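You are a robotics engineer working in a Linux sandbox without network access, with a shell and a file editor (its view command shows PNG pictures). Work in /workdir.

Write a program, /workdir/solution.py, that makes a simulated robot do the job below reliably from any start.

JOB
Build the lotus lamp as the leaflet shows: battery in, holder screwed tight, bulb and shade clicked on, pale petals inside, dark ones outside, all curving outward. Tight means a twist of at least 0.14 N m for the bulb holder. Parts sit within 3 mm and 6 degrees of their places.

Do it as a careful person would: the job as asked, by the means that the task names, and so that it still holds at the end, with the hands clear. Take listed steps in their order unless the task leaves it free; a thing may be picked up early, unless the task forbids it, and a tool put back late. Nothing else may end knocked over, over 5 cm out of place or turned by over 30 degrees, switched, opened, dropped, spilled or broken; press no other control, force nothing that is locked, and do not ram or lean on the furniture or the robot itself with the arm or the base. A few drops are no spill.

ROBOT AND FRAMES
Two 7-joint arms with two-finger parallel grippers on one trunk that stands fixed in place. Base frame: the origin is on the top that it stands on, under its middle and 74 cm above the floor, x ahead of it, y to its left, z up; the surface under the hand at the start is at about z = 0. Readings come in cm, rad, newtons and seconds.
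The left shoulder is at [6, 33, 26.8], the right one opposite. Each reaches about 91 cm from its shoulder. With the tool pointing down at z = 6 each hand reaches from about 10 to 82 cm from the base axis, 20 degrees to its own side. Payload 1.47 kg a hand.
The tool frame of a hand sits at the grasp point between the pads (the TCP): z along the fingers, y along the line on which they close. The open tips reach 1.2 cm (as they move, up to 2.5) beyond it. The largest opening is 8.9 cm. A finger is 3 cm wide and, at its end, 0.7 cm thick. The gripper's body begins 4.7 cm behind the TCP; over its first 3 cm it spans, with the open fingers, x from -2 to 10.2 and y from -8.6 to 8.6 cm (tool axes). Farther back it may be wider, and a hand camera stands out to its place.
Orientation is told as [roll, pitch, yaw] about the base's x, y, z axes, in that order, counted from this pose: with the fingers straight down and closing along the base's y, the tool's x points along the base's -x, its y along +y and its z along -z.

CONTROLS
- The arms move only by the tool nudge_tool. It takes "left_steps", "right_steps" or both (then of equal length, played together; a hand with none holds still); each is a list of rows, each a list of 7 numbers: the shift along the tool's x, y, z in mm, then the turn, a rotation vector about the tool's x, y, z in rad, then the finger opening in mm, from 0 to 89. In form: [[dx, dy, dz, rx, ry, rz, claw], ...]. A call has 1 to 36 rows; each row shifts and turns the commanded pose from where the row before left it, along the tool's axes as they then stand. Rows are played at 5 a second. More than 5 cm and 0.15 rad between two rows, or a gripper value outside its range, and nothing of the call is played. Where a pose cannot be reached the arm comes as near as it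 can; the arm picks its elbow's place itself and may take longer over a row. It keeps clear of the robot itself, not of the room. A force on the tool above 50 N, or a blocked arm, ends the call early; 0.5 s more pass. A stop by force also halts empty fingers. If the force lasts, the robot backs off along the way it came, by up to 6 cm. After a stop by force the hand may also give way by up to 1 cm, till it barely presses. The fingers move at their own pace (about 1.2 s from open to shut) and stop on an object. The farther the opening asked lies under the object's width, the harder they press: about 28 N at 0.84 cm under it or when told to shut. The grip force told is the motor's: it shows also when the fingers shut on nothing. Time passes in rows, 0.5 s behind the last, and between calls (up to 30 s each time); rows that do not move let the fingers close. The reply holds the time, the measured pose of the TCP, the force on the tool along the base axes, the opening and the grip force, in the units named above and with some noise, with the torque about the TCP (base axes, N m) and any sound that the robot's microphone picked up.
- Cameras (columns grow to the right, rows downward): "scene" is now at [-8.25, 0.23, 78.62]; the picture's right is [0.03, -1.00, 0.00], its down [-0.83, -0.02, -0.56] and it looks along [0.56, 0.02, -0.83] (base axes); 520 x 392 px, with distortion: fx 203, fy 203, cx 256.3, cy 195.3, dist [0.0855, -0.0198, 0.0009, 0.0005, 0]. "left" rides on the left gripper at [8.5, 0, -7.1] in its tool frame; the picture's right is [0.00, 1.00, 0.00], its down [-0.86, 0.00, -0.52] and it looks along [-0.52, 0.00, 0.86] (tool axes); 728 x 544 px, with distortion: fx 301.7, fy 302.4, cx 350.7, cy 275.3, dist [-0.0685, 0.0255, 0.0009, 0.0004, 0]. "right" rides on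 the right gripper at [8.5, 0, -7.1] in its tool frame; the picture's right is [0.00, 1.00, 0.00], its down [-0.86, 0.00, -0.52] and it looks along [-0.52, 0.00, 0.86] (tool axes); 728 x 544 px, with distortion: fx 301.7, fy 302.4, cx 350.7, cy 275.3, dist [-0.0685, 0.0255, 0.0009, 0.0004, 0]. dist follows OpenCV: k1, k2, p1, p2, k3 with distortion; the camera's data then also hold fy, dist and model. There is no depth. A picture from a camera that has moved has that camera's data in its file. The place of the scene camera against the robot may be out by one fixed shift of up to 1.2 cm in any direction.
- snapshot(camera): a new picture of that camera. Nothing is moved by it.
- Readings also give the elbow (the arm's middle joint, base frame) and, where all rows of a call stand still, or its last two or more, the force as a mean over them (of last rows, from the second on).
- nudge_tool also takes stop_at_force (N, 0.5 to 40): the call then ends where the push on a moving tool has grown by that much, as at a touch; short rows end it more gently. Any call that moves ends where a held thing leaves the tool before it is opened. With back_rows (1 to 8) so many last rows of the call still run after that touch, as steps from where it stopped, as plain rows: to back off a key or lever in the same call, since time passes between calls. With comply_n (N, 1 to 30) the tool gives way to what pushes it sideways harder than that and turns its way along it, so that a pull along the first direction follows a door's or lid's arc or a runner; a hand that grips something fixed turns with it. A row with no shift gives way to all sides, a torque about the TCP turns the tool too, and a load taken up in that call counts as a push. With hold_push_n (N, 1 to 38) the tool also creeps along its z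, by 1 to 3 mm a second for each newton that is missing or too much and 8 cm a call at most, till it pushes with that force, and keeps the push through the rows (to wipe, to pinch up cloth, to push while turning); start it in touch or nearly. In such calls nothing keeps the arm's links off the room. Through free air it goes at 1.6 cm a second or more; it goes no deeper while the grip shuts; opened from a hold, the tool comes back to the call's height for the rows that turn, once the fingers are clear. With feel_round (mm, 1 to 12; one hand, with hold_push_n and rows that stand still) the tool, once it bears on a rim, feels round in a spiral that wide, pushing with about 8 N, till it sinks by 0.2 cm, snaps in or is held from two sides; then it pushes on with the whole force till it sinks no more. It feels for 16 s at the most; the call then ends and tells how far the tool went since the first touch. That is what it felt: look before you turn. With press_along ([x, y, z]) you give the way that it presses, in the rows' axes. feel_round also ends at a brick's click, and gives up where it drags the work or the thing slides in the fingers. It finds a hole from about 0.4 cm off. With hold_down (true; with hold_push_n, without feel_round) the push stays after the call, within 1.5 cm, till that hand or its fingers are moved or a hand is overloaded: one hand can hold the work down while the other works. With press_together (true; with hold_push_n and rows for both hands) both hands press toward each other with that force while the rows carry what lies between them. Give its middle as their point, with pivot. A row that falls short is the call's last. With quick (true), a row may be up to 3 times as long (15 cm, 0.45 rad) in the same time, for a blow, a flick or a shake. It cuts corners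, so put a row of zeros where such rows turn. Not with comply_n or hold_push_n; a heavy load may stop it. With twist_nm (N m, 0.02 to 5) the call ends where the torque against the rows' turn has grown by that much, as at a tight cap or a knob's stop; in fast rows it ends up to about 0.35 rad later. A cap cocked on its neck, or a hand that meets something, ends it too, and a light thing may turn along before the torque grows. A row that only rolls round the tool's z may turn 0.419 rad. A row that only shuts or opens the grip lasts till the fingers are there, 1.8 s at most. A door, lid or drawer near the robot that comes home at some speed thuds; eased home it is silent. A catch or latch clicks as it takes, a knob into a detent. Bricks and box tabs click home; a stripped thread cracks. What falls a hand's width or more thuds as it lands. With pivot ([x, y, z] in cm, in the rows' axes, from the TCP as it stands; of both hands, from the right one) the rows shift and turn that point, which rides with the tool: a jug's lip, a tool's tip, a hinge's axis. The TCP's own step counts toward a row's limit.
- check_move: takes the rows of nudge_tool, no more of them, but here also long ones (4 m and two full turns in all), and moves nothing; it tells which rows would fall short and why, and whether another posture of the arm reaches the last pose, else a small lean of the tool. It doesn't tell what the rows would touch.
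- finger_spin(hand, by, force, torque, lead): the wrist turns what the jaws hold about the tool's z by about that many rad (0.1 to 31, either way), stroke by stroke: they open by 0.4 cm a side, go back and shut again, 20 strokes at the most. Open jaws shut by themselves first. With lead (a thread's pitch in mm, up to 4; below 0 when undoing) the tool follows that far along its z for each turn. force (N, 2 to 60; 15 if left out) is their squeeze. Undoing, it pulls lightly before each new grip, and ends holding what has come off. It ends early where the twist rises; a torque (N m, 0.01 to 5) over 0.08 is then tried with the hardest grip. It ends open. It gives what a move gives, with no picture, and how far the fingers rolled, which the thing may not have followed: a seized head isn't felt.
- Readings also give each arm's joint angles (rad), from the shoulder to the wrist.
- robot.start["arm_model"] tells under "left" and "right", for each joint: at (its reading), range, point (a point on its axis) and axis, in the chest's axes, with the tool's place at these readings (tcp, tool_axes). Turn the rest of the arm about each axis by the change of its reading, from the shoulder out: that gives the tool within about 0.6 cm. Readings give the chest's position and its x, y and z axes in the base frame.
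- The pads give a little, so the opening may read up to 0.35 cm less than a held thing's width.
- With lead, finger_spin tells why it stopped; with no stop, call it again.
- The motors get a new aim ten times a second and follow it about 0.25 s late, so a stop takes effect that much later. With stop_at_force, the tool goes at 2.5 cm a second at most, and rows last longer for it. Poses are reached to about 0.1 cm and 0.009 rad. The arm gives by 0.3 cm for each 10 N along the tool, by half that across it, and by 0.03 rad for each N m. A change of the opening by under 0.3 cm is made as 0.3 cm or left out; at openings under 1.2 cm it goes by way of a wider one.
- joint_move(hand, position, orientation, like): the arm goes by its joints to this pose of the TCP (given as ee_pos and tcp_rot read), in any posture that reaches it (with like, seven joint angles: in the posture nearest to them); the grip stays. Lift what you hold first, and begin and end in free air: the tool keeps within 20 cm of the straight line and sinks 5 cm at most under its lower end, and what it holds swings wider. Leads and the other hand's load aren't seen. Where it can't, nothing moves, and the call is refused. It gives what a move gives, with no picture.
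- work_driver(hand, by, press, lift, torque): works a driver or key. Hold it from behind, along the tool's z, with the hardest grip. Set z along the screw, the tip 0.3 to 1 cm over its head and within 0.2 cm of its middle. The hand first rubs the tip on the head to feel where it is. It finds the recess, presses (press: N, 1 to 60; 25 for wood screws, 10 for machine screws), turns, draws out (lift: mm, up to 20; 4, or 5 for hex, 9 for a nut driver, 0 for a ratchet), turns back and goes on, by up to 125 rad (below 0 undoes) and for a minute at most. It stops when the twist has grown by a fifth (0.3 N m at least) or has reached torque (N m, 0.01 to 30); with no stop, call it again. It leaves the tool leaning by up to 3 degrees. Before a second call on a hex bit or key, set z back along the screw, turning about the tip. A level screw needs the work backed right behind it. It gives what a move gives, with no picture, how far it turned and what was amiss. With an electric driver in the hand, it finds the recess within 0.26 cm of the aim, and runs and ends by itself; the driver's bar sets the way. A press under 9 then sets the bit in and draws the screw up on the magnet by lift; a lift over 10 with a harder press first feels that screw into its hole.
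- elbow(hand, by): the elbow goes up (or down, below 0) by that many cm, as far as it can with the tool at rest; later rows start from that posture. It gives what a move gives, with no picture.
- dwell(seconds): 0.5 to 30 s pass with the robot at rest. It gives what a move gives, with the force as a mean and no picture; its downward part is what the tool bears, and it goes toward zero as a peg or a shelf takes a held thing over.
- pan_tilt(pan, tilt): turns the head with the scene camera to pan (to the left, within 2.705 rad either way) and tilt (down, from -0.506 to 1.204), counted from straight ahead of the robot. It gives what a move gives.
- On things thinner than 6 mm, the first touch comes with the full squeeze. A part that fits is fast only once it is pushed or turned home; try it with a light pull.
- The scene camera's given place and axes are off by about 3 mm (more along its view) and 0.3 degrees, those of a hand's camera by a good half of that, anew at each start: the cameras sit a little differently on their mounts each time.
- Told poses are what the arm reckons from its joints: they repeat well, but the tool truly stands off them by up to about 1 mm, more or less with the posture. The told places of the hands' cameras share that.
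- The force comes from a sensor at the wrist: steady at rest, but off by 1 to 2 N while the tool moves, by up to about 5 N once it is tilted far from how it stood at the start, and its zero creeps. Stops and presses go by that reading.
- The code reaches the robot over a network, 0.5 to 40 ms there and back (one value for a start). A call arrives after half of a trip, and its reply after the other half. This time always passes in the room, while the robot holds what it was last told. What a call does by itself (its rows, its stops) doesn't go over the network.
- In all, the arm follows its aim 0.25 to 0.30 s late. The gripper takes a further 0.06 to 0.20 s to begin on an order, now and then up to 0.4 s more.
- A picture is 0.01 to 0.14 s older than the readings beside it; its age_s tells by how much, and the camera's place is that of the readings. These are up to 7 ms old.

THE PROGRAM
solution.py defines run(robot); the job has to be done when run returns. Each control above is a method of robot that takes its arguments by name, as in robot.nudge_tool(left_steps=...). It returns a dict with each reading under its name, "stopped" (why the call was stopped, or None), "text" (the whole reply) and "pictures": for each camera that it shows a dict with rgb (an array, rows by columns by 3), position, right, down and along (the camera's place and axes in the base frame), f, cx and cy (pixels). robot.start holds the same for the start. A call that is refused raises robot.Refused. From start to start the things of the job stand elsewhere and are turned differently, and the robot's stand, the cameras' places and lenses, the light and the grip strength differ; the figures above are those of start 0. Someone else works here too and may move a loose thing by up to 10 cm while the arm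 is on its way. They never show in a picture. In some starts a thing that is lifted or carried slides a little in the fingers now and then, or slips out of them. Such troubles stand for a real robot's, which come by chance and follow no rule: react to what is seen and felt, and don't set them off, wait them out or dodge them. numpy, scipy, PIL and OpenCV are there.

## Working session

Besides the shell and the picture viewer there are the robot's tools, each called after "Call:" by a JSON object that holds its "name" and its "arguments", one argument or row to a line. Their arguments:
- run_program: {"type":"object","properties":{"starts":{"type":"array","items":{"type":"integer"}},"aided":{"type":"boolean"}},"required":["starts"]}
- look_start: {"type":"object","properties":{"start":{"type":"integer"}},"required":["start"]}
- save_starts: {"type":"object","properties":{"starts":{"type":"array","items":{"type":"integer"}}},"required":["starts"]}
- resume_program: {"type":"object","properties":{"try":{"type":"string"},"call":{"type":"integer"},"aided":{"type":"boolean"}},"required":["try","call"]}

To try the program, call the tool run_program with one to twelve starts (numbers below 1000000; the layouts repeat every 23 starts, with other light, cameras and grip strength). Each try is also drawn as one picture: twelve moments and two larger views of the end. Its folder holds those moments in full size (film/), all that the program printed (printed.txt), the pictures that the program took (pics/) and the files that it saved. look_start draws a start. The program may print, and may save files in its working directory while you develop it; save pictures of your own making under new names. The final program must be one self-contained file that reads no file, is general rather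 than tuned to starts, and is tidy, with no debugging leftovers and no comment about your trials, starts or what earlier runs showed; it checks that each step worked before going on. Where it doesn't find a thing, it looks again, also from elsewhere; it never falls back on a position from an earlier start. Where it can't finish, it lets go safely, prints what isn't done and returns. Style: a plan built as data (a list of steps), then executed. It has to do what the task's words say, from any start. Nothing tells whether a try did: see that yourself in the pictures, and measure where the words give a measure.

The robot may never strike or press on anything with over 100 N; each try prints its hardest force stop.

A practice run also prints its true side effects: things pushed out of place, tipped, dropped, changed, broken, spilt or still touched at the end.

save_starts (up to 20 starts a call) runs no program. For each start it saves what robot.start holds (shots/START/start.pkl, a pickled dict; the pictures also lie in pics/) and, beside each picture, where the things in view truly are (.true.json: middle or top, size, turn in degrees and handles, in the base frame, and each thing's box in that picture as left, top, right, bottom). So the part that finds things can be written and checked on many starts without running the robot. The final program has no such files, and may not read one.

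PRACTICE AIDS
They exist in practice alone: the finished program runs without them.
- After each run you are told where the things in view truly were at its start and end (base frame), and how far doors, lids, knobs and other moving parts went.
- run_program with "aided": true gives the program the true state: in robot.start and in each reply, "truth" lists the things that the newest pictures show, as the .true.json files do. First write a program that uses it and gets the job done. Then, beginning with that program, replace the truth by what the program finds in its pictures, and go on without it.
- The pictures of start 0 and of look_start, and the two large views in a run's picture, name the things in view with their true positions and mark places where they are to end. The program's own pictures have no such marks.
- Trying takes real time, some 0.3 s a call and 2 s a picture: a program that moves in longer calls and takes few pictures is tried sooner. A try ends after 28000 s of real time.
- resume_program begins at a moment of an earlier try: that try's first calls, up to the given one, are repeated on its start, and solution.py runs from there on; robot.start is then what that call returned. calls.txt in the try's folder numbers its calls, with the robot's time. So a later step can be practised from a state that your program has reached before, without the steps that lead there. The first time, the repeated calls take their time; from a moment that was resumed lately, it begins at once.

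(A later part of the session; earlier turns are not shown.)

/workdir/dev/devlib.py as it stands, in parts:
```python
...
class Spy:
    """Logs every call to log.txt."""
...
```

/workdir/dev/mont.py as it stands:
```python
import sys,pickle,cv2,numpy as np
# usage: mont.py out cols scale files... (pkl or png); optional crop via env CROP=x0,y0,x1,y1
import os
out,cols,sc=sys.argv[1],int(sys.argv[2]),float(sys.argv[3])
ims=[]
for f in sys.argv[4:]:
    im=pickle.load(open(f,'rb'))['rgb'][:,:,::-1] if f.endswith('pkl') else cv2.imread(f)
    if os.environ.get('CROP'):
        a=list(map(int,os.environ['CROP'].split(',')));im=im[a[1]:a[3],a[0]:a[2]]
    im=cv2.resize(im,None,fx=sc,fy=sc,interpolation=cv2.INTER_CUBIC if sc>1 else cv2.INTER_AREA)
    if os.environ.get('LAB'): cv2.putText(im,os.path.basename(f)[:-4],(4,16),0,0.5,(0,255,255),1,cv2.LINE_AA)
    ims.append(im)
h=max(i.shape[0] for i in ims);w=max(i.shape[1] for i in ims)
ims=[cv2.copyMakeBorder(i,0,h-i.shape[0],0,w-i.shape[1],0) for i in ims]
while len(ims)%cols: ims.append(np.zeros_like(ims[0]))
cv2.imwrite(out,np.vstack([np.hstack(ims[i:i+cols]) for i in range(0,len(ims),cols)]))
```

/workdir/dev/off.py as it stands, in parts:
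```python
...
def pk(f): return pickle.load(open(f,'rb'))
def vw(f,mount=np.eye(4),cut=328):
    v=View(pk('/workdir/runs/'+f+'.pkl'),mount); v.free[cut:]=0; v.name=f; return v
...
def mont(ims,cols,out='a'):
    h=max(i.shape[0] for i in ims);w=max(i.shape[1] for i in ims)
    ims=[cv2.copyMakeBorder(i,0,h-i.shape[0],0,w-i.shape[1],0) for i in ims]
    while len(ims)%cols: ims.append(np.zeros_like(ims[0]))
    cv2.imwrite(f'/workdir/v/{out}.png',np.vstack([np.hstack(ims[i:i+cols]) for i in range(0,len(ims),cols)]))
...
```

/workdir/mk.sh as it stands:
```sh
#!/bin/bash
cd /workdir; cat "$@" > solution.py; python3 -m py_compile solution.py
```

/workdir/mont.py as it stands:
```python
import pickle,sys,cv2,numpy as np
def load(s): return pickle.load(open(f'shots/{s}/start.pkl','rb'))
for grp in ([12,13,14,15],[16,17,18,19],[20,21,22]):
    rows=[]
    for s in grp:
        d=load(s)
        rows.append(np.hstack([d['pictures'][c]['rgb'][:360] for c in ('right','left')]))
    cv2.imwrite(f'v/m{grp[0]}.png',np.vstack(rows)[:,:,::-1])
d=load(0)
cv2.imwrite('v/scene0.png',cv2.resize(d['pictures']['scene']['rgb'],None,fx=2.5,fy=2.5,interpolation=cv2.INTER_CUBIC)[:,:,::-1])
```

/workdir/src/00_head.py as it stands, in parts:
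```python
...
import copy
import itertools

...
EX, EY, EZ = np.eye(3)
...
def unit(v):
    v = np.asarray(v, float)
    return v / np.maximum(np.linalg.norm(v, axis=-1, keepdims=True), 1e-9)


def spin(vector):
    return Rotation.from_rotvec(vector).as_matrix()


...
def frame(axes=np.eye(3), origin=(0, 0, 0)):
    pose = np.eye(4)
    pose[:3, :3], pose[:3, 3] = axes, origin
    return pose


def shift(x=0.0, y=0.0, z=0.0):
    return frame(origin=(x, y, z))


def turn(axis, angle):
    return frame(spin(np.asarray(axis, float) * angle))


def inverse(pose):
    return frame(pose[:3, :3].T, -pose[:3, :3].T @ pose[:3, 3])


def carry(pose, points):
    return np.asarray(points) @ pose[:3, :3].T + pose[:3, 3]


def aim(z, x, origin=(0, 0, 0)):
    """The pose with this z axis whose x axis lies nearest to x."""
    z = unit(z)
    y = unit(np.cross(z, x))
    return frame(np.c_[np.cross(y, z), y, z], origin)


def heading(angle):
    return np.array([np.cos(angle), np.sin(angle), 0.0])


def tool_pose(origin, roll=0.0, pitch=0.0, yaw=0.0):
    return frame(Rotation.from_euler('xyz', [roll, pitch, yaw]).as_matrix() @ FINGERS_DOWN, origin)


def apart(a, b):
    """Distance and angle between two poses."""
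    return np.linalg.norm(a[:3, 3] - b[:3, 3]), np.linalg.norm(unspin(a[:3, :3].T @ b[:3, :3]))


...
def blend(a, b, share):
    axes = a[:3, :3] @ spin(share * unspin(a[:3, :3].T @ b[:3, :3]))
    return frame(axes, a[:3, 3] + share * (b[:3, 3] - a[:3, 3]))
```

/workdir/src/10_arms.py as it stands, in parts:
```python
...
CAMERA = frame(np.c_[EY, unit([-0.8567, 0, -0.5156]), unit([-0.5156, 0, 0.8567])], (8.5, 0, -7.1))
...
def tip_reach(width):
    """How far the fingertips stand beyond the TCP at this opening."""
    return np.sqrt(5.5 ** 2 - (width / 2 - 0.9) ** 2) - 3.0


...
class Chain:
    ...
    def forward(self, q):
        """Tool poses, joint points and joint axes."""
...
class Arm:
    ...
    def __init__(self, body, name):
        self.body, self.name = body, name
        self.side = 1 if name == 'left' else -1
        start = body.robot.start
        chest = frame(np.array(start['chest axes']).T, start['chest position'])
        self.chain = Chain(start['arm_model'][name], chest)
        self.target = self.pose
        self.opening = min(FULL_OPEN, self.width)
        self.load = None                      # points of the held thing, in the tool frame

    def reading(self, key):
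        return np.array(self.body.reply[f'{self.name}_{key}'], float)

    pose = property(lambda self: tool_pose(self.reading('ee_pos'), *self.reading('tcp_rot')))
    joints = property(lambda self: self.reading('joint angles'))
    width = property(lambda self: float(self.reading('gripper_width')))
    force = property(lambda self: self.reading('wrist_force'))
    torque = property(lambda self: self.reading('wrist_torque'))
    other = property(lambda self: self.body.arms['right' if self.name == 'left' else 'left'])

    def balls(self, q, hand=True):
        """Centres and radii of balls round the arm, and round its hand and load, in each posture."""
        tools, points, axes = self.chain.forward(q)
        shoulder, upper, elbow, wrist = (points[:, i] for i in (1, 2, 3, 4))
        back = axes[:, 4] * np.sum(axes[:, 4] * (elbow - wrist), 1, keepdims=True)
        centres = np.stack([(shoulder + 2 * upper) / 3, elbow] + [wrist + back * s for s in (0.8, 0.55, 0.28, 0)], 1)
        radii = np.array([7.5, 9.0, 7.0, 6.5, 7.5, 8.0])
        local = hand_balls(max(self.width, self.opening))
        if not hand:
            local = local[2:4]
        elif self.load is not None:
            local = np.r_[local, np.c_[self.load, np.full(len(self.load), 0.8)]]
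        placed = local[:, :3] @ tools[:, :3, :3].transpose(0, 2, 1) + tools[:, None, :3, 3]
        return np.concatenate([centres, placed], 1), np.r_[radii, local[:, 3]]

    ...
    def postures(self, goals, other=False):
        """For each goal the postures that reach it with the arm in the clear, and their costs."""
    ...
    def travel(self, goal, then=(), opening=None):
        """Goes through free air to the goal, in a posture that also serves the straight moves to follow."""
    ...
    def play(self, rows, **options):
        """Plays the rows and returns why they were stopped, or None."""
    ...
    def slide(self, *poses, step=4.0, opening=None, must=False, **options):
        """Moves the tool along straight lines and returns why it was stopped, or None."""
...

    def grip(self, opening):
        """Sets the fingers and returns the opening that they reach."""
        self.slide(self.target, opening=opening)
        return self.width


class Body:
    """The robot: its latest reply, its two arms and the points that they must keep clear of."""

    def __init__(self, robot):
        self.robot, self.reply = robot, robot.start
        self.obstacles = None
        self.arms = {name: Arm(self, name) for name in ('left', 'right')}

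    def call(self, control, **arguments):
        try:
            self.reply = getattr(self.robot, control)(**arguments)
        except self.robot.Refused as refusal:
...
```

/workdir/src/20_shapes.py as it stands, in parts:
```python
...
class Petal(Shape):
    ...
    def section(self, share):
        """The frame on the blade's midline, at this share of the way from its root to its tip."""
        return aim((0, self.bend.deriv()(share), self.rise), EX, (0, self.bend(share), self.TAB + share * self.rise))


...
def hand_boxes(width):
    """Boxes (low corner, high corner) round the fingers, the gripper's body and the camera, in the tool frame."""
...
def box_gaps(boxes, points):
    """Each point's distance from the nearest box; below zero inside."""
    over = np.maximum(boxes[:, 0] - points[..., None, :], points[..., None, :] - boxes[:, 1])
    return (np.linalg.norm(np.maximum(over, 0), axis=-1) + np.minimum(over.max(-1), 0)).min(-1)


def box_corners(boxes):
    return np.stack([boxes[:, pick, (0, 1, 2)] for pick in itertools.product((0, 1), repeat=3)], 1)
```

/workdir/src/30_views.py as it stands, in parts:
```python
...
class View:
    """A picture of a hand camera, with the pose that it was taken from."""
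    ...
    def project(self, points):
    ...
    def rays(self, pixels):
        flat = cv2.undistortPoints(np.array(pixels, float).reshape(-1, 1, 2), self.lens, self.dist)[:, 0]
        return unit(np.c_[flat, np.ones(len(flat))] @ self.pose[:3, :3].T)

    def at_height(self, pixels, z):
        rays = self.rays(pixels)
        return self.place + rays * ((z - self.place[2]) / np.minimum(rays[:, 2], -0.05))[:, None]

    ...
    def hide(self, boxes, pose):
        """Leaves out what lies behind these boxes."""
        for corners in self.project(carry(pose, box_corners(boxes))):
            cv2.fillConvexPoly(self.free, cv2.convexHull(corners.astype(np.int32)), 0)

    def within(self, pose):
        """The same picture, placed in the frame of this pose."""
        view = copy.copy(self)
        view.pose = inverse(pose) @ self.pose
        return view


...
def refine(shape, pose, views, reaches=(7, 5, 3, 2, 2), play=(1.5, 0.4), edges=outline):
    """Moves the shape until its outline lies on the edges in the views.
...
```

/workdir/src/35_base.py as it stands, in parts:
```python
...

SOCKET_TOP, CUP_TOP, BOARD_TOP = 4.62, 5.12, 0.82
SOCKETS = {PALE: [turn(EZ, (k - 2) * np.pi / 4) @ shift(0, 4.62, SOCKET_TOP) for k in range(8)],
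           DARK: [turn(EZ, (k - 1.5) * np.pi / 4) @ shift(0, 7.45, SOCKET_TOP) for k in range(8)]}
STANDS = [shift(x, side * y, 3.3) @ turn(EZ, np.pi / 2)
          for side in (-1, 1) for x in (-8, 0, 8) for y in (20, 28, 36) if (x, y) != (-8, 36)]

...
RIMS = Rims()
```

```bash
cd /workdir && sed -i 's/STANDS = \[shift(x, side \* y, 3.3)/STANDS = [shift(x, side * y, 2.8)/; s/for x in (-8, 0, 8) for y in (20, 28, 36) if (x, y) != (-8, 36)/for x in (-8.2, 0, 8.2) for y in (20, 28, 36) if x >= 0 or y < 36/; s/SOCKET_TOP, CUP_TOP, BOARD_TOP = 4.62, 5.12, 0.82/SOCKET_TOP, CUP_TOP, BOARD_TOP = 4.65, 5.15, 0.82/' src/35_base.py
cat >> src/35_base.py <<'E'
def lattice(*ranges):
    return np.stack(np.meshgrid(*[np.linspace(*span) for span in ranges], indexing='ij'), -1).reshape(-1, len(ranges))


def fixture_points():
    """Points on the base, its sockets, the stands and the leaflet, in the frame of the base."""
    disc = lattice((-9.3, 9.3, 32), (-9.3, 9.3, 32), (2.55, 2.55, 1))
    disc = [disc[np.hypot(disc[:, 0], disc[:, 1]) < 9], [9.25 * heading(a) + 2.45 * EZ for a in np.arange(0, 6.28, 0.05)]]
    sockets = [carry(pose, lattice((-1.15, 1.15, 5), (-0.74, 0.74, 3), (-1, 0, 2))) for pose in sum(SOCKETS.values(), [])]
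    stands = [carry(pose, lattice((-1.38, 1.38, 6), (-1.02, 1.02, 5), (0, 0, 1))) for pose in STANDS]
    cup = [1.9 * heading(a) + CUP_TOP * EZ for a in np.arange(0, 6.28, 0.3)]
    leaflet = [lattice((-16.6 - 0.59 * z, 0, 1), (-22, 22, 45 if z < 8 else 23), (z, 0, 1))
               for z in np.r_[0:8:0.8, 8:24.1:2]]
    return np.concatenate(disc + sockets + stands + [cup] + leaflet)


FIXTURES = fixture_points()


E
cat > src/40_kinds.py <<'E'
# ---------------------------------------------------------------------------- parts and grasps

@dataclass(eq=False)
class Kind:
    """A kind of part and the ways to hold it."""
    name: str
    shape: Shape
    squeeze: float            # how far under the part's width the fingers are sent
    tips: np.ndarray          # where the fingertips are in the end grasp, the one that the part is fitted with
    width: float              # the part's width there
    sides: list               # other grasps: middle of the pads, closing axis (None: any), width, merit

    is_petal = property(lambda self: isinstance(self.shape, Petal))

    def end_grasps(self, lean=0.0):
        """Tool poses in the part's frame. On a petal the tool may lean in the plane of the blade."""
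        centre = self.tips @ shift(z=-1.5)
        return [centre @ turn(EY, lean) @ turn(EZ, roll) @ shift(z=1.5 - tip_reach(self.width))
                for roll in np.arange(0, 6.2, np.pi if self.is_petal else np.pi / 6)]


def round_kind(name, shape, squeeze, tips, width, sides):
    return Kind(name, shape, squeeze, aim(-EZ, EX, tips * EZ), width, [(z * EZ, None, w, 0.0) for z, w in sides])


def petal_kind(name, shape):
    pinch, tip = (shape.section(share)[:3, 3] for share in (0.66, 1))
    sides = [(0.4 * EZ, EX, 1.6, 0.25), (-0.2 * EZ, EX, 1.6, 0.1), (0.4 * EZ, EY, 0.8, 0.0)]
    sides += [(shape.section(share)[:3, 3], EX, 2 * shape.half_width + 0.36, 0.0) for share in (0.35, 0.43)]
    sides += [(shape.section(share)[:3, 3], shape.section(share)[:3, 1], 0.55, 0.1) for share in (0.2, 0.4)]
    return Kind(name, shape, 0.42, aim(pinch - tip, EX, pinch), 0.55, sides)


BATTERY_KIND = round_kind('battery', BATTERY, 0.7, 1.9, 3.0, [(0.0, 3.0)])
HOLDER_KIND = round_kind('holder', HOLDER, 0.8, 1.6, 4.8, [(-0.2, 4.8)])
BULB_KIND = round_kind('bulb', BULB, 0.5, 1.9, 2.0, [(0.05, 1.6)])
SHADE_KIND = round_kind('shade', SHADE, 0.6, 4.0, 4.5, [(1.9, 4.5), (1.2, 4.5), (0.4, 4.5)])
PALE_KIND, DARK_KIND = petal_kind('pale petal', PALE), petal_kind('dark petal', DARK)


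@dataclass(eq=False)
class Thing:
    """A part, where it was last seen."""
    kind: Kind
    pose: np.ndarray
    support: float = 1.0
    views: tuple = ()
    misses: int = 0

    points = property(lambda self: carry(self.pose, self.kind.shape.skin))
    middle = property(lambda self: carry(self.pose, self.kind.shape.middle))


@dataclass
class Grasp:
    pose: np.ndarray
    width: float
    opening: float
    merit: float
    by_end: bool = False


def hand_points(width):
    return np.concatenate([lattice(*[(a, b, int((b - a) / (0.6 if high[2] > -2 else 1.5)) + 2) for a, b in zip(low, high)])
                           for low, high in hand_boxes(width)])


def second_grasps(kind, hold, width, lean=0.0):
    """The end grasps that stay clear of a hand which holds the part so, with that opening."""
    points = hand_points(width)
    boxes = np.r_[hand_boxes(kind.width), hand_boxes(kind.width + 1.6)]
    return [end for end in kind.end_grasps(lean) if box_gaps(boxes, carry(inverse(hold @ end), points)).min() > 0.1]


def grasp_poses(thing):
    """Ways to take the thing as it lies, whatever is around it."""
    kind, pose = thing.kind, thing.pose
    if pose[2, 2] > (0.8 if kind.is_petal else 0.95):
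        for lean in (0, 0.35, -0.35) if kind.is_petal else (0,):
            for end in kind.end_grasps(lean):
                if end[0, 0] >= 0 or not kind.is_petal:
                    yield pose @ end, kind.width, 1.0 - abs(lean), True
        return
    for spot, axis, width, merit in kind.sides:
        if axis is None:
            closings = [spin(angle * pose[:3, 2]) @ unit(np.cross(pose[:3, 2], EZ)) for angle in (0, 0.4, -0.4)]
        else:
            closings = [pose[:3, :3] @ axis]
        for closing, tilt, bite in itertools.product(closings, (0, 0.3, -0.3, 0.6, -0.6), (0.25, 0.45, 0.7, 1.0, 1.4)):
            along = spin(tilt * closing) @ unit(closing[2] * closing - EZ)
            if along[2] < -0.62:
                origin = carry(pose, spot) + (bite - tip_reach(width)) * along
                yield (aim(along, np.cross(closing, along), origin), width,
                       merit + min(bite, 0.8) - 1.2 * (1 + along[2]) - 0.15 * abs(tilt), False)


def rank_grasps(thing, obstacles, floor):
    """The grasps that have room, best first."""
    own, grasps = thing.points, []
    near = obstacles[np.linalg.norm(obstacles - thing.middle, axis=1) < 22]
    for pose, width, merit, by_end in grasp_poses(thing):
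        shut, back = hand_boxes(width), inverse(pose)
        if not by_end and box_gaps(shut, carry(back, own)).min() < -0.12:
            continue
        local = carry(back, near)
        local = local[(local[:, 2] < 3.3) & (np.abs(local[:, 1]) < width / 2 + 2.8 + 4 * (local[:, 2] < -1.2))
                      & (np.abs(local[:, 0]) < np.where(local[:, 2] < -3.9, 11.2, 2.3))]
        for margin in (0.7, 0.4):
            wide = hand_boxes(width + 2 * margin)
            swept = np.stack([np.minimum(shut[:, 0], wide[:, 0]), np.maximum(shut[:, 1], wide[:, 1])], 1)
            corners = carry(pose, lattice((-1.4, 1.4, 3), (-width / 2 - margin - 0.7, width / 2 + margin + 0.7, 4),
                                          (tip_reach(width), 0, 1)))
            if (corners[:, 2] - floor(corners)).min() < 0.12:
                continue
            swept[:, 0, 2] = -40
            for flip in (np.eye(4), turn(EZ, np.pi)):
                gap = min(margin, box_gaps(swept, carry(flip, local)).min(initial=9))
                if gap > 0.0:
                    grasps.append(Grasp(pose @ flip, width, width + 2 * margin, merit + 1.6 * gap, by_end))
    return sorted(grasps, key=lambda grasp: -grasp.merit)


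E
sed -i 's/^import itertools$/import itertools\nfrom dataclasses import dataclass/' src/00_head.py
python - <<'E'
s=open('/workdir/src/10_arms.py').read()
s=s.replace('''    def grip(self, opening):''','''    def feel(self, goal, force, fine=1.5, step=0.2):
        """Moves to the goal, the last stretch slowly, and returns by how much a touch left it short."""
        distance = apart(self.target, goal)[0]
        near = blend(goal, self.target, min(1.0, fine / max(distance, 1e-6)))
        rows = self.rows([near], 0.5) if distance > fine else []
        self.target = near if rows else self.target
        rows += self.rows([goal], step)
        self.target = goal
        return apart(self.pose, goal)[0] if self.play(rows, stop_at_force=force) else 0.0

    def grip(self, opening):''')
s=s.replace('''    torque = property''','''    grip_force = property(lambda self: float(self.reading('gripper_force')))
    torque = property''')
s=s.replace('''        self.load = None                      # points of the held thing, in the tool frame
''','''        self.held = None                      # the thing in the hand, with its pose in the tool frame
        self.mount, self.tint = np.eye(4), np.zeros(3)
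''')
s=s.replace('''        elif self.load is not None:
            local = np.r_[local, np.c_[self.load, np.full(len(self.load), 0.8)]]''','''        elif self.held:
            load = self.held.points[::6]
            local = np.r_[local, np.c_[load, np.full(len(load), 0.5)]]''')
s=s.replace('''        return self.width


class Body''','''        return self.width

    def look(self):
        """A picture of the hand's camera, without what the two hands hide."""
        view = View(self.body.robot.snapshot(camera=self.name)['pictures'][self.name], self.mount, self.tint)
        view.free[495:] = 0
        for arm in (self, self.other):
            boxes = hand_boxes(arm.width)[:10 if arm is self else None]
            if arm is self or (carry(inverse(view.pose) @ arm.pose, box_corners(boxes))[..., 2] > 1).all():
                view.hide(boxes, arm.pose)
        return view


class Body''')
open('/workdir/src/10_arms.py','w').write(s)
E
cat > dev/x3.py <<'E'
def snap(arm,name):
    v=arm.look();pickle.dump((v,arm.pose,arm.width,arm.other.pose,arm.other.width) and dict(rgb=v.rgb,pose=v.pose,lens=v.lens,dist=v.dist,free=v.free,tool=arm.pose,other=arm.other.pose),open(name+'.pkl','wb'));return v
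def watch(c,along,down): return aim(along,np.cross(down,along),c)@inverse(CAMERA)
class X:
    def __init__(s,robot):
        s.robot=Spy(robot);s.b=Body(s.robot);s.L,s.R=s.b.arms['left'],s.b.arms['right'];s.base=shift(43.97,-3.05)
        s.fix=carry(s.base,FIXTURES);s.obs=np.r_[s.fix,lattice((28,66,20),(-46,46,47),(3.5,0,1))];s.b.obstacles=cKDTree(s.obs)
    def floor(s,p): return np.where((abs(p[:,1]+3)<44.5)&(abs(p[:,0]-46)<19),.82,0)
    def park(s,a): a.travel(tool_pose((40,36*a.side,30),yaw=a.side*0.8))
    def measure(s,a,th,tag):
        vs=[]
        for i,dy in enumerate((-5,5)):
            a.travel(watch(th.middle+(-5,dy,19),(0.1,0,-1),EX),opening=8.9);vs.append(snap(a,f'{tag}_l{i}'))
        T,sup=refine(th.kind.shape,th.pose,vs,(12,8,5,3,2,2));print('RES',tag,'moved',apart(T,th.pose),sup,T[:3,3],T[:3,2]);th.pose=T;th.views=vs
    def pick(s,a,th,tag,extra=np.zeros((0,3))):
        gs=rank_grasps(th,np.r_[s.fix,extra],s.floor)
        for g in gs:
            if (g.by_end or second_grasps(th.kind,inverse(g.pose)@th.pose,g.width)) and np.isfinite(a.postures([g.pose])[1]).any(): break
        print('RES',tag,len(gs),'grasp',carry(inverse(th.pose),g.pose[:3,3]),g.pose[:3,2],g.width,g.opening,g.merit)
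        a.travel(g.pose@shift(z=-8),[g.pose],opening=g.opening);snap(a,tag+'_hover');a.slide(g.pose@shift(z=-3));print('RES short',a.feel(g.pose,5))
        a.grip(g.width-th.kind.squeeze);print('RES grip',a.width,a.grip_force);a.held=Thing(th.kind,inverse(a.pose)@th.pose);a.slide(shift(z=12)@g.pose);return g
    def hand(s,a,g,tag):
        t=a.other;k=a.held.kind;hold=a.held.pose;ends=second_grasps(k,hold,g.width);best=(np.inf,)
        for e in(0.55,0.8):
            d=np.array([0,-a.side*np.cos(e),np.sin(e)]);A=aim(d,-EZ);Bm=aim(-(hold@k.tips)[:3,2],EZ,(hold@k.tips)[:3,3]);M=shift(44,-3+a.side*12,22)@A@inverse(Bm)
            ca=a.postures([M])[1].min();ct=t.postures([M@hold@x for x in ends])[1].min(1)+[2*abs((hold@x)[1,1])*(not k.is_petal) for x in ends]
            if ca+ct.min()<best[0]:best=(ca+ct.min(),M,ends[ct.argmin()])
        _,M,end=best;print('RES meet',best[0],len(ends))
        a.travel(M);P=a.pose@hold;t.travel(P@end@shift(z=-7),[P@end],opening=k.width+1.6)
        vs=[snap(a,tag+'_g0'),snap(t,tag+'_t0')];P2,sup=refine(k.shape,P,vs,(12,8,5,3,2,2));print('RES inhand',apart(P,P2),sup);np.save(tag+'_P0',P2)
        t.slide(P2@end@shift(z=-4));print('RES short',t.feel(P2@end,4,0.6));t.grip(max(k.width-k.squeeze,.15));print('RES grip',t.width,t.grip_force)
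        a.grip(g.width+1.5);a.held=None;a.slide(a.target@shift(z=-3));a.slide(a.target@shift(z=-5),opening=8.9)
        vs=[snap(a,tag+'_g1'),snap(t,tag+'_t1')];P3,sup=refine(k.shape,P2,vs,(10,7,5,3,2,2));print('RES after',apart(P2,P3),sup);np.save(tag+'_P1',P3)
        t.held=Thing(k,inverse(t.pose)@P3);s.park(a);return t
    def over(s,a,P,tag,high=9):
        k=a.held.kind;hold=a.held.pose
        Ps=[P] if k.is_petal else [P@turn(EZ,x) for x in np.arange(0,6.2,.5)]
        c=a.postures([x@inverse(hold) for x in Ps]);c=(c[1]+0.2*abs(c[0][...,6])).min(1);P=Ps[c.argmin()]
        a.travel(shift(z=high)@P@inverse(hold),[P@inverse(hold)]);a.slide(shift(z=1.2)@P@inverse(hold));v=snap(a,tag+'_over')
        B,sup=refine(RIMS,s.base,[v],(4,3,2,1.5),(.3,.3,.001,.001,.001,.005),RIMS.edges);h,s2=refine(k.shape,hold,[v.within(a.pose)],(4,3,2),(.1,.02));print('RES base',B[:3,3],sup,'hold',apart(h,hold),s2)
        a.held.pose=h;return B@inverse(s.base)@P
    def at(s,a,tag): P=a.pose@a.held.pose;print('RES',tag,'part at',carry(inverse(s.base),P[:3,3]),'F',a.force,'T',a.torque,'w',a.width,a.grip_force)
    def leave(s,a,tag):
        a.grip(a.width+1.2);a.held=None;a.slide(shift(z=8)@a.target);snap(a,tag+'_done')
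def run(robot):
    x=X(robot);L,R=x.L,x.R;x.park(L)
    th=Thing(BATTERY_KIND,shift(35.67,-37.75,.82));x.measure(R,th,'bat');th.pose=shift(*th.middle[:2],.82);g=x.pick(R,th,'bat')
    P=x.over(R,x.base@shift(z=CUP_TOP),'bat');R.slide(shift(z=1.2)@P@inverse(R.held.pose));R.feel(shift(z=-1.7)@P@inverse(R.held.pose),5,3);x.at(R,'bat');x.leave(R,'bat')
    th=Thing(BATTERY_KIND,x.base@shift(z=2.6));x.measure(R,th,'batin')
    th=Thing(HOLDER_KIND,shift(63.35,-39.9,.82));x.measure(R,th,'hol');th.pose=shift(*th.middle[:2],.82);g=x.pick(R,th,'hol')
    P=x.over(R,x.base@shift(z=6.0),'hol');R.slide(shift(z=1.2)@P@inverse(R.held.pose));R.feel(shift(z=-2.8)@P@inverse(R.held.pose),5,4);x.at(R,'hol');snap(R,'hol_on')
    for i in range(3):
        r=x.b.call('finger_spin',hand='right',by=9.0,force=25,torque=0.2,lead=2.0);R.target=R.pose;x.at(R,'spin')
        if 'twist' in r['text'] and i: break
    R.opening=R.width;x.leave(R,'hol');th=Thing(HOLDER_KIND,x.base@shift(z=3.6));x.measure(R,th,'holin')
E
cat > dev/x4.py <<'E'
def truth_pose(t,k,sg=1):
    y=np.radians(t['yaw']); R=spin(EZ*y)@spin(EX*np.radians(t['tilt'])*sg)
    return frame(R,np.array(t['centre'])-R@k.shape.middle)
def run(robot):
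    x=X(robot);L,R=x.L,x.R;x.park(L);tr=robot.start['truth']
    pale=[Thing(PALE_KIND,truth_pose(t,PALE_KIND)) for t in tr if 'pale' in t['name']]
    for n,(i,k) in enumerate(((5,4),(4,2),(3,7))):
        th=pale[i];tag=f'p{n}';x.measure(R,th,tag);g=x.pick(R,th,tag,np.concatenate([o.points for o in pale if o is not th]));a=x.hand(R,g,tag)
        P=x.over(a,x.base@SOCKETS[PALE][k],tag,11);H=inverse(a.held.pose);a.slide(shift(z=1.2)@P@H)
        for z in(-0.6,-1.4,-2.6):
            a.feel(shift(z=z)@P@H,5,3,.15);x.at(a,f'{tag} {z}')
        snap(a,tag+'_in');x.leave(a,tag);x.obs=np.r_[x.obs,carry(shift(z=-2.1)@P,PALE.skin)];x.b.obstacles=cKDTree(x.obs)
        x.measure(a,Thing(PALE_KIND,shift(z=-2.1)@P),tag+'in');x.park(a)
E
./mk.sh src/*.py dev/devlib.py dev/x3.py && python -c "import solution"
```

```text
(no output)
```

Call:
{"name": "run_program", "arguments": {
  "starts": [0]
}}

```text
start 0: the program crashed; ended at 52 s after 28 calls; force stops 0; side effects: lotus leaflet is still touched; picture: runs/011_start0/film.png
truly, at the start (base frame, cm): battery pack middle [35.7, -37.6, 2.6], turned -76.0 degrees; pale lamp petal middle [56.4, -41.6, 1.2], turned 150.0 degrees; pale lamp petal middle [35.7, -19.8, 2.3], turned 24.0 degrees; pale lamp petal middle [48.1, -40.0, 1.3], turned 19.0 degrees; pale lamp petal middle [61.4, 6.6, 1.4], turned -147.0 degrees; pale lamp petal middle [60.9, -4.6, 1.4], turned -157.0 degrees; pale lamp petal middle [61.7, -19.1, 1.4], turned -15.0 degrees; pale lamp petal middle [51.2, -14.3, 2.2], turned -178.0 degrees; pale lamp petal middle [39.1, -25.9, 1.4], turned 10.0 degrees; dark lamp petal middle [51.2, 7.5, 2.8], turned 165.0 degrees; dark lamp petal middle [49.1, 22.7, 3.1], turned 54.0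 degrees; dark lamp petal middle [52.4, 30.2, 3.2], turned 177.0 degrees; dark lamp petal middle [38.1, 20.0, 2.6], turned -15.0 degrees; dark lamp petal middle [41.9, 25.0, 7.1], turned 90.0 degrees; dark lamp petal middle [37.6, 41.6, 1.0], turned 47.0 degrees; dark lamp petal middle [32.1, 31.2, 1.8], turned 13.0 degrees
truly, at the end (base frame, cm): battery pack middle [43.7, -3.2, 6.3], turned -47.0 degrees; pale lamp petal middle [56.4, -41.6, 1.2], turned 151.0 degrees; pale lamp petal middle [35.7, -19.8, 2.3], turned 24.0 degrees; pale lamp petal middle [48.1, -40.0, 1.3], turned 19.0 degrees; pale lamp petal middle [61.4, 6.6, 1.4], turned -147.0 degrees; pale lamp petal middle [60.9, -4.6, 1.4], turned -157.0 degrees; pale lamp petal middle [61.7, -19.1, 1.4], turned -15.0 degrees; pale lamp petal middle [51.2, -14.3, 2.2], turned -178.0 degrees; pale lamp petal middle [39.1, -25.9, 1.4], turned 10.0 degrees; dark lamp petal middle [51.3, 7.5, 2.7], turned 165.0 degrees; dark lamp petal middle [49.1, 22.7, 3.1], turned 54.0 degrees; dark lamp petal middle [52.4, 30.2, 3.2], turned 177.0 degrees; dark lamp petal middle [38.1, 20.0, 2.6], turned -15.0 degrees; dark lamp petal middle [41.9, 25.0, 7.1], turned 90.0 degrees; dark lamp petal middle [37.6, 41.6, 1.0], turned 47.0 degrees; dark lamp petal middle [32.1, 31.2, 1.8], turned 13.0 degrees
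Traceback (most recent call last):
  File "solution.py", line 947, in run
    th=Thing(HOLDER_KIND,shift(63.35,-39.9,.82));x.measure(R,th,'hol');th.pose=shift(*th.middle[:2],.82);g=x.pick(R,th,'hol')
                                                 ~~~~~~~~~^^^^^^^^^^^^
  File "solution.py", line 910, in measure
    a.travel(watch(th.middle+(-5,dy,19),(0.1,0,-1),EX),opening=8.9);vs.append(snap(a,f'{tag}_l{i}'))
    ~~~~~~~~^^^^^^^^^^^^^^^^^^^^^^^^^^^^^^^^^^^^^^^^^^^^^^^^^^^^^^^
  File "solution.py", line 328, in travel
    self.swing(q[i], goal)
    ~~~~~~~~~~^^^^^^^^^^^^
  File "solution.py", line 308, in swing
    raise Trouble(f'the {self.name} arm was stopped on its way: {self.body.reply["stopped"]}')
<run_path>.Trouble: the right arm was stopped on its way: stopped (right hand): the arm was blocked (upper arm on something outside); the commanded pose is now the measured one
```

```bash
cd /workdir && cut -c1-260 runs/011_start0/log.txt; cat >> dev/off.py <<'E'
def lv(f):
    d=pk(f if f.startswith('/') else '/workdir/runs/'+f+'.pkl');v=View.__new__(View);v.__dict__.update(d);v.tint=np.zeros(3,np.float32) if 'tint' not in d else d['tint'];v.name=f;return v
E
CROP=180,100,540,400 LAB=1 python dev/mont.py v/a.png 4 1 runs/011_start0/bat{_hover,_over,_done,in_l0}.pkl
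```

```text
#1 t1.2 joint L [39.95, 36.08, 30.04] [0.0, 0.004, 0.806] F[0.0, 0.4, 0.1] w8.89 g0.1 q[ 0.5 -0.5 -0.5  2.3 -0.2  1.4 -2.2]  
#2 t8.0 joint R [35.3, -42.76, 11.46] [0.0, 0.441, 0.002] F[-0.5, 0.5, -0.7] w8.89 g0.0 q[ 0.5 -0.  -0.7  2.4 -0.1  1.2  3. ]  
#3 t8.8 nudge R [35.38, -42.79, 11.5] [0.0, 0.441, 0.002] F[0.0, -0.1, -0.7] w8.89 g0.0  
#4 snap right
#5 t16.0 joint R [35.33, -32.72, 11.48] [0.0, 0.44, 0.0] F[0.1, -0.3, -0.2] w8.89 g0.1 q[ 1.5 -0.5 -1.4  2.4 -0.4  1.3 -2.7]  
#6 snap right
RES bat moved (np.float64(0.359704657741573), np.float64(0.14275083210236386)) 0.26968957467161414 [ 35.97 -37.75   1.01] [-0.14  0.    0.99]
RES bat 48 grasp [0.   0.   4.37] [ 0.  0. -1.] 3.0 4.4 2.12
#7 t20.2 joint R [35.72, -37.75, 13.16] [0.0, 0.004, 3.141] F[-0.2, -0.2, 0.2] w8.89 g0.0 q[ 0.6 -0.6 -0.8  2.7 -0.5  0.9  0.2]  
#8 t21.8 nudge R [35.74, -37.76, 13.16] [0.0, 0.004, 3.141] F[0.2, -0.2, -0.1] w4.41 g0.1  
#9 snap right
#10 t22.8 nudge R [35.66, -37.75, 8.19] [0.0, -0.001, 3.14] F[0.3, 0.5, 0.0] w4.41 g0.1  
#11 t25.6 nudge R [35.74, -37.73, 5.18] [0.0, 0.0, 3.14] F[-0.3, 0.5, 0.4] w4.41 g0.1 {'stop_at_force': 5} 
RES short 0.0
#12 t27.5 nudge R [35.74, -37.73, 5.18] [0.0, 0.0, 3.14] F[-0.4, 0.1, 0.2] w3.0 g16.2  
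RES grip 3.0 16.2
#13 t28.7 nudge R [35.7, -37.75, 17.22] [0.0, 0.002, 3.14] F[0.0, 0.3, -0.2] w3.0 g16.8  
#14 t31.4 joint R [44.06, -3.2, 18.52] [0.0, 0.0, -2.646] F[-0.1, 0.0, -0.4] w3.0 g16.5 q[ 0.7  0.1 -0.   2.1  0.   1.   0.2]  
#15 t33.2 nudge R [43.99, -3.06, 10.69] [0.0, 0.0, -2.646] F[0.0, -0.2, -0.2] w3.0 g16.3  
#16 snap right
RES base [44.09 -2.71  0.  ] 0.5314710173774047 hold (np.float64(0.13277923238825953), np.float64(0.0026010082210731417)) 0.38672786987102853
#17 t34.0 nudge R [44.18, -2.83, 10.72] [0.0, 0.0, -2.646] F[-0.1, -0.2, -0.2] w3.0 g16.2  
#18 t36.4 nudge R [44.16, -2.83, 9.45] [0.0, 0.0, -2.646] F[-0.6, -0.4, 0.3] w3.0 g17.1 {'stop_at_force': 5} stopped in row 9 (right hand): the force on the tool changed by as much as was asked; the commanded pose now lies on the row's line, as far along as th
RES bat part at [0.12 0.32 5.09] F [-0.6 -0.4  0.3] T [ 0.   -0.04  0.  ] w 3.0 17.1
#19 t37.6 nudge R [44.16, -2.83, 9.45] [0.0, 0.0, -2.646] F[-0.3, -0.1, 0.4] w4.21 g0.2  
#20 t38.6 nudge R [44.17, -2.86, 17.46] [0.0, 0.002, -2.646] F[-0.3, -0.1, -0.1] w4.21 g0.0  
#21 snap right
#22 t42.6 joint R [43.63, -8.07, 13.23] [0.0, 0.443, 0.002] F[0.0, -0.4, -0.4] w4.21 g0.1 q[ 0.4  0.4  0.1  1.8  0.2  1.3 -2.7]  
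#23 t44.4 nudge R [43.6, -8.08, 13.27] [0.0, 0.443, 0.0] F[0.1, -0.2, -0.8] w8.85 g0.0  
#24 snap right
#25 t45.7 nudge R [43.6, 1.96, 13.28] [-0.003, 0.445, 0.0] F[0.2, -0.3, -0.8] w8.85 g0.2  
#26 snap right
RES batin moved (np.float64(2.2493611090298518), np.float64(0.334100520197018)) 0.5425941550486026 [44.17 -3.06  4.84] [-0.29 -0.13  0.95]
#27 t49.5 joint R [59.59, -24.51, 15.76] [-0.077, -0.508, 2.985] F[0.3, 0.2, -0.8] w8.85 g0.1 q[ 0.4  0.8 -0.5  1.2  0.5  1.8  0.1]  
#28 t51.9 joint R [62.28, -35.86, 13.59] [0.457, -0.077, 1.436] F[0.3, -0.1, -0.1] w8.85 g0.1 q[ 0.3  1.  -0.9  1.   0.7  1.8  1.3]  the right upper arm leant on something, up to 57 N | hardest press of base, trunk or arm so far: 57 N | stops so far: 1 | stopp
```

View /workdir/v/a.png

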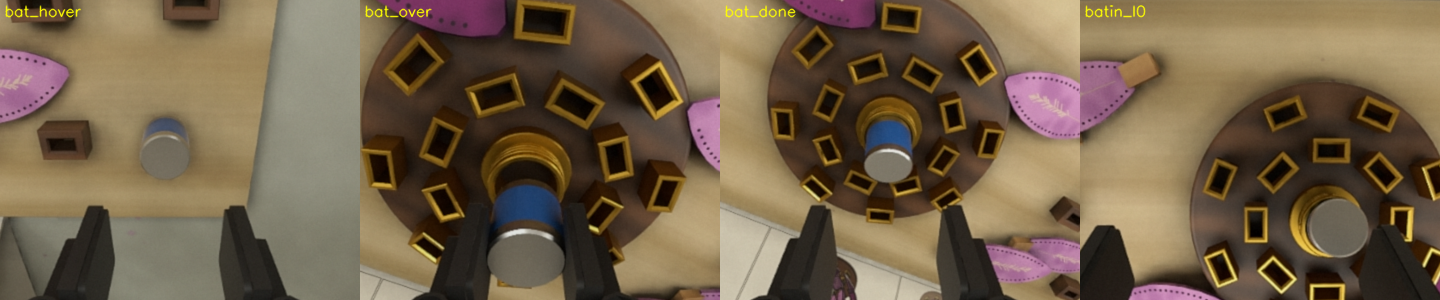

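View /workdir/runs/011_start0/film.png

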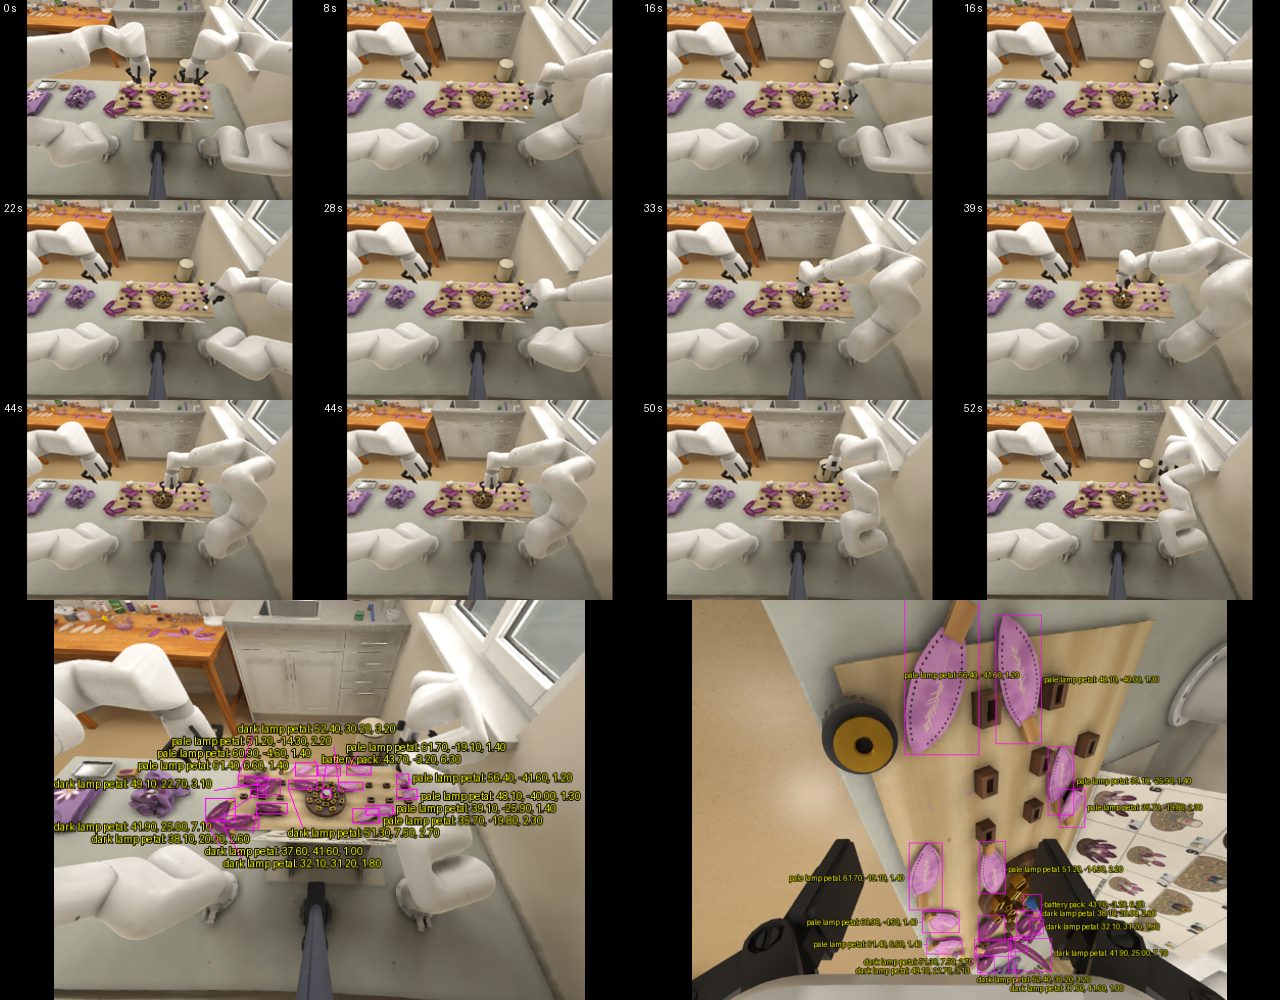

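```bash
cd /workdir && ls runs/011_start0/film; python - <<'E'
import cv2,glob,pickle,numpy as np
fs=sorted(glob.glob('runs/011_start0/film/*'))
a=cv2.imread([f for f in fs if 'png' in f][11]);print(a.shape)
ims=[cv2.resize(a[120:350,260:520],None,fx=2.4,fy=2.4,interpolation=cv2.INTER_CUBIC)[:544]]
ims.append(pickle.load(open('runs/010_start0/w0.pkl','rb'))['rgb'][:,:400,::-1])
ims.append(pickle.load(open('runs/010_start0/s2.5.pkl','rb'))['rgb'][:,328:,::-1])
cv2.imwrite('v/a.png',np.hstack(ims))
E
grep -n "L \[" runs/010_start0/log.txt | grep joint | tail -4 | cut -c1-200
```

```text
00_0s.png
01_8s.png
02_16s.png
03_16s.png
04_22s.png
05_28s.png
06_33s.png
07_39s.png
08_44s.png
09_44s.png
10_50s.png
11_52s.png
(400, 640, 3)
1:#1 t1.5 joint L [42.01, 35.05, 28.03] [-0.002, 0.0, 1.0] F[0.2, 0.3, -0.1] w8.89 g0.1 q[ 0.5 -0.4 -0.5  2.3 -0.2  1.3 -2. ]  
89:#69 t112.9 joint L [41.98, 8.43, 33.91] [-1.051, 0.0, 0.0] F[-1.2, -0.1, -0.3] w8.89 g0.2 q[ 1.6 -1.1 -1.1  2.5 -0.1  0.7 -2.6]  
101:#81 t134.7 joint L [42.03, 10.04, 32.02] [-0.202, -0.002, 1.569] F[-0.6, 0.1, 0.0] w0.47 g6.6 q[ 1.6 -0.5 -0.8  2.1 -0.5  1.3 -0.6]  
110:#88 t151.3 joint L [41.93, 0.26, 21.54] [3.109, 1.491, -1.602] F[-1.8, -0.7, -0.9] w0.47 g6.7 q[ 0.5  0.2 -0.3  2.5  1.8  1.6 -2.7]  
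```

View /workdir/v/a.png

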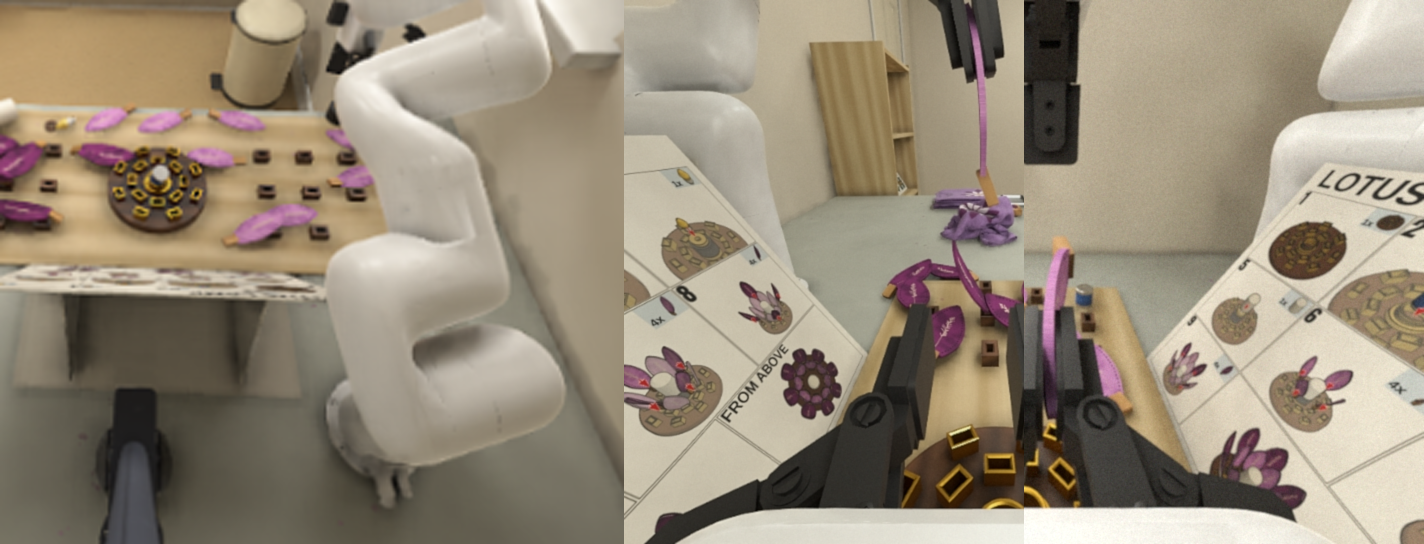

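```bash
cd /workdir/dev && cat > m_leaf.py <<'E'
from off import *
for f,bot,top in(('w0',(244,355),(42,136)),('s2.5',(452,358),(628,164))):
    v=vw('010_start0/'+f);b=v.at_height([bot],.8)[0];r=v.rays([top])[0];print(b,v.place+r*(b[1]-v.place[1])/r[1])
v=vw('006_start2/s2');print(v.at_height([((1138-1020)/.7,86/.7),((1425-1020)/.7,84/.7)],0.5))
class Rb: pass
rb=Rb();rb.start=pk('../shots/0/start.pkl');b=Body(rb)
ims=[]
for s in(0,2,5,9):
  st=pk(f'../shots/{s}/start.pkl');rb.start=st;b=Body(rb);v=View(st['pictures']['scene']);im=cv2.resize(v.rgb[...,::-1],None,fx=1.45,fy=1.45,interpolation=cv2.INTER_CUBIC)
  for a in b.arms.values():
    t,p,ax=a.chain.forward(a.joints[None]);p,ax=p[0],ax[0]
    if s==0:print(a.name,a.joints,'\n',np.c_[p,ax])
    up=unit(p[2]-p[1]);side=ax[1]*np.sign(np.cross(EZ,heading(-a.side*a.joints[0]))@ax[1])*-a.side
    for c,r in [(p[1]+6.5*side+k*up,5.8) for k in(0,6,12)]+[(p[1]+17*up+2*side,6),(p[1]+24*up,6),(p[1]-3*side,6)]:
        u=v.project(c)*1.45;rr=np.linalg.norm(v.project(c+r*unit(np.cross(c-v.place,up)))*1.45-u);cv2.circle(im,tuple(u.astype(int)),int(rr),(0,200,0),1)
    for c in p: cv2.circle(im,tuple((v.project(c)*1.45).astype(int)),3,(0,0,255),-1)
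  ims.append(im[60:520])
mont(ims,2)
E
python m_leaf.py
```

```text
[28.39 17.75  0.8 ] [13.4  17.75 26.65]
[ 27.97 -23.97   0.8 ] [ 13.38 -23.97  26.53]
[[ 28.68 -21.4    0.5 ]
 [ 28.5   17.75   0.5 ]]
left [ 0.78 -0.31 -0.14  2.09 -0.04  1.36 -2.49] 
 [[ 6.02 33.   26.79  0.    0.   -1.  ]
 [ 6.02 33.   26.79  0.7   0.71  0.  ]
 [-0.39 39.27 54.69  0.22 -0.21 -0.95]
 [ 3.64 36.32 56.28  0.6   0.8  -0.04]
 [31.7  15.19 56.55 -0.78  0.59  0.21]
 [31.7  15.19 56.55  0.61  0.79 -0.  ]
 [37.72 10.55 46.85  0.    0.    1.  ]]
right [ 1.4  -0.55 -0.85  2.2  -0.41  1.34 -2.42] 
 [[  6.   -33.    26.79   0.     0.     1.  ]
 [  6.   -33.    26.79  -0.99   0.17   0.  ]
 [  3.37 -48.04  51.8   -0.09  -0.51   0.85]
 [  7.77 -45.81  53.6   -0.54   0.75   0.39]
 [ 36.04 -25.    52.78   0.73   0.65  -0.23]
 [ 36.04 -25.    52.78  -0.66   0.75   0.  ]
 [ 41.74 -19.95  43.09   0.     0.    -1.  ]]
```

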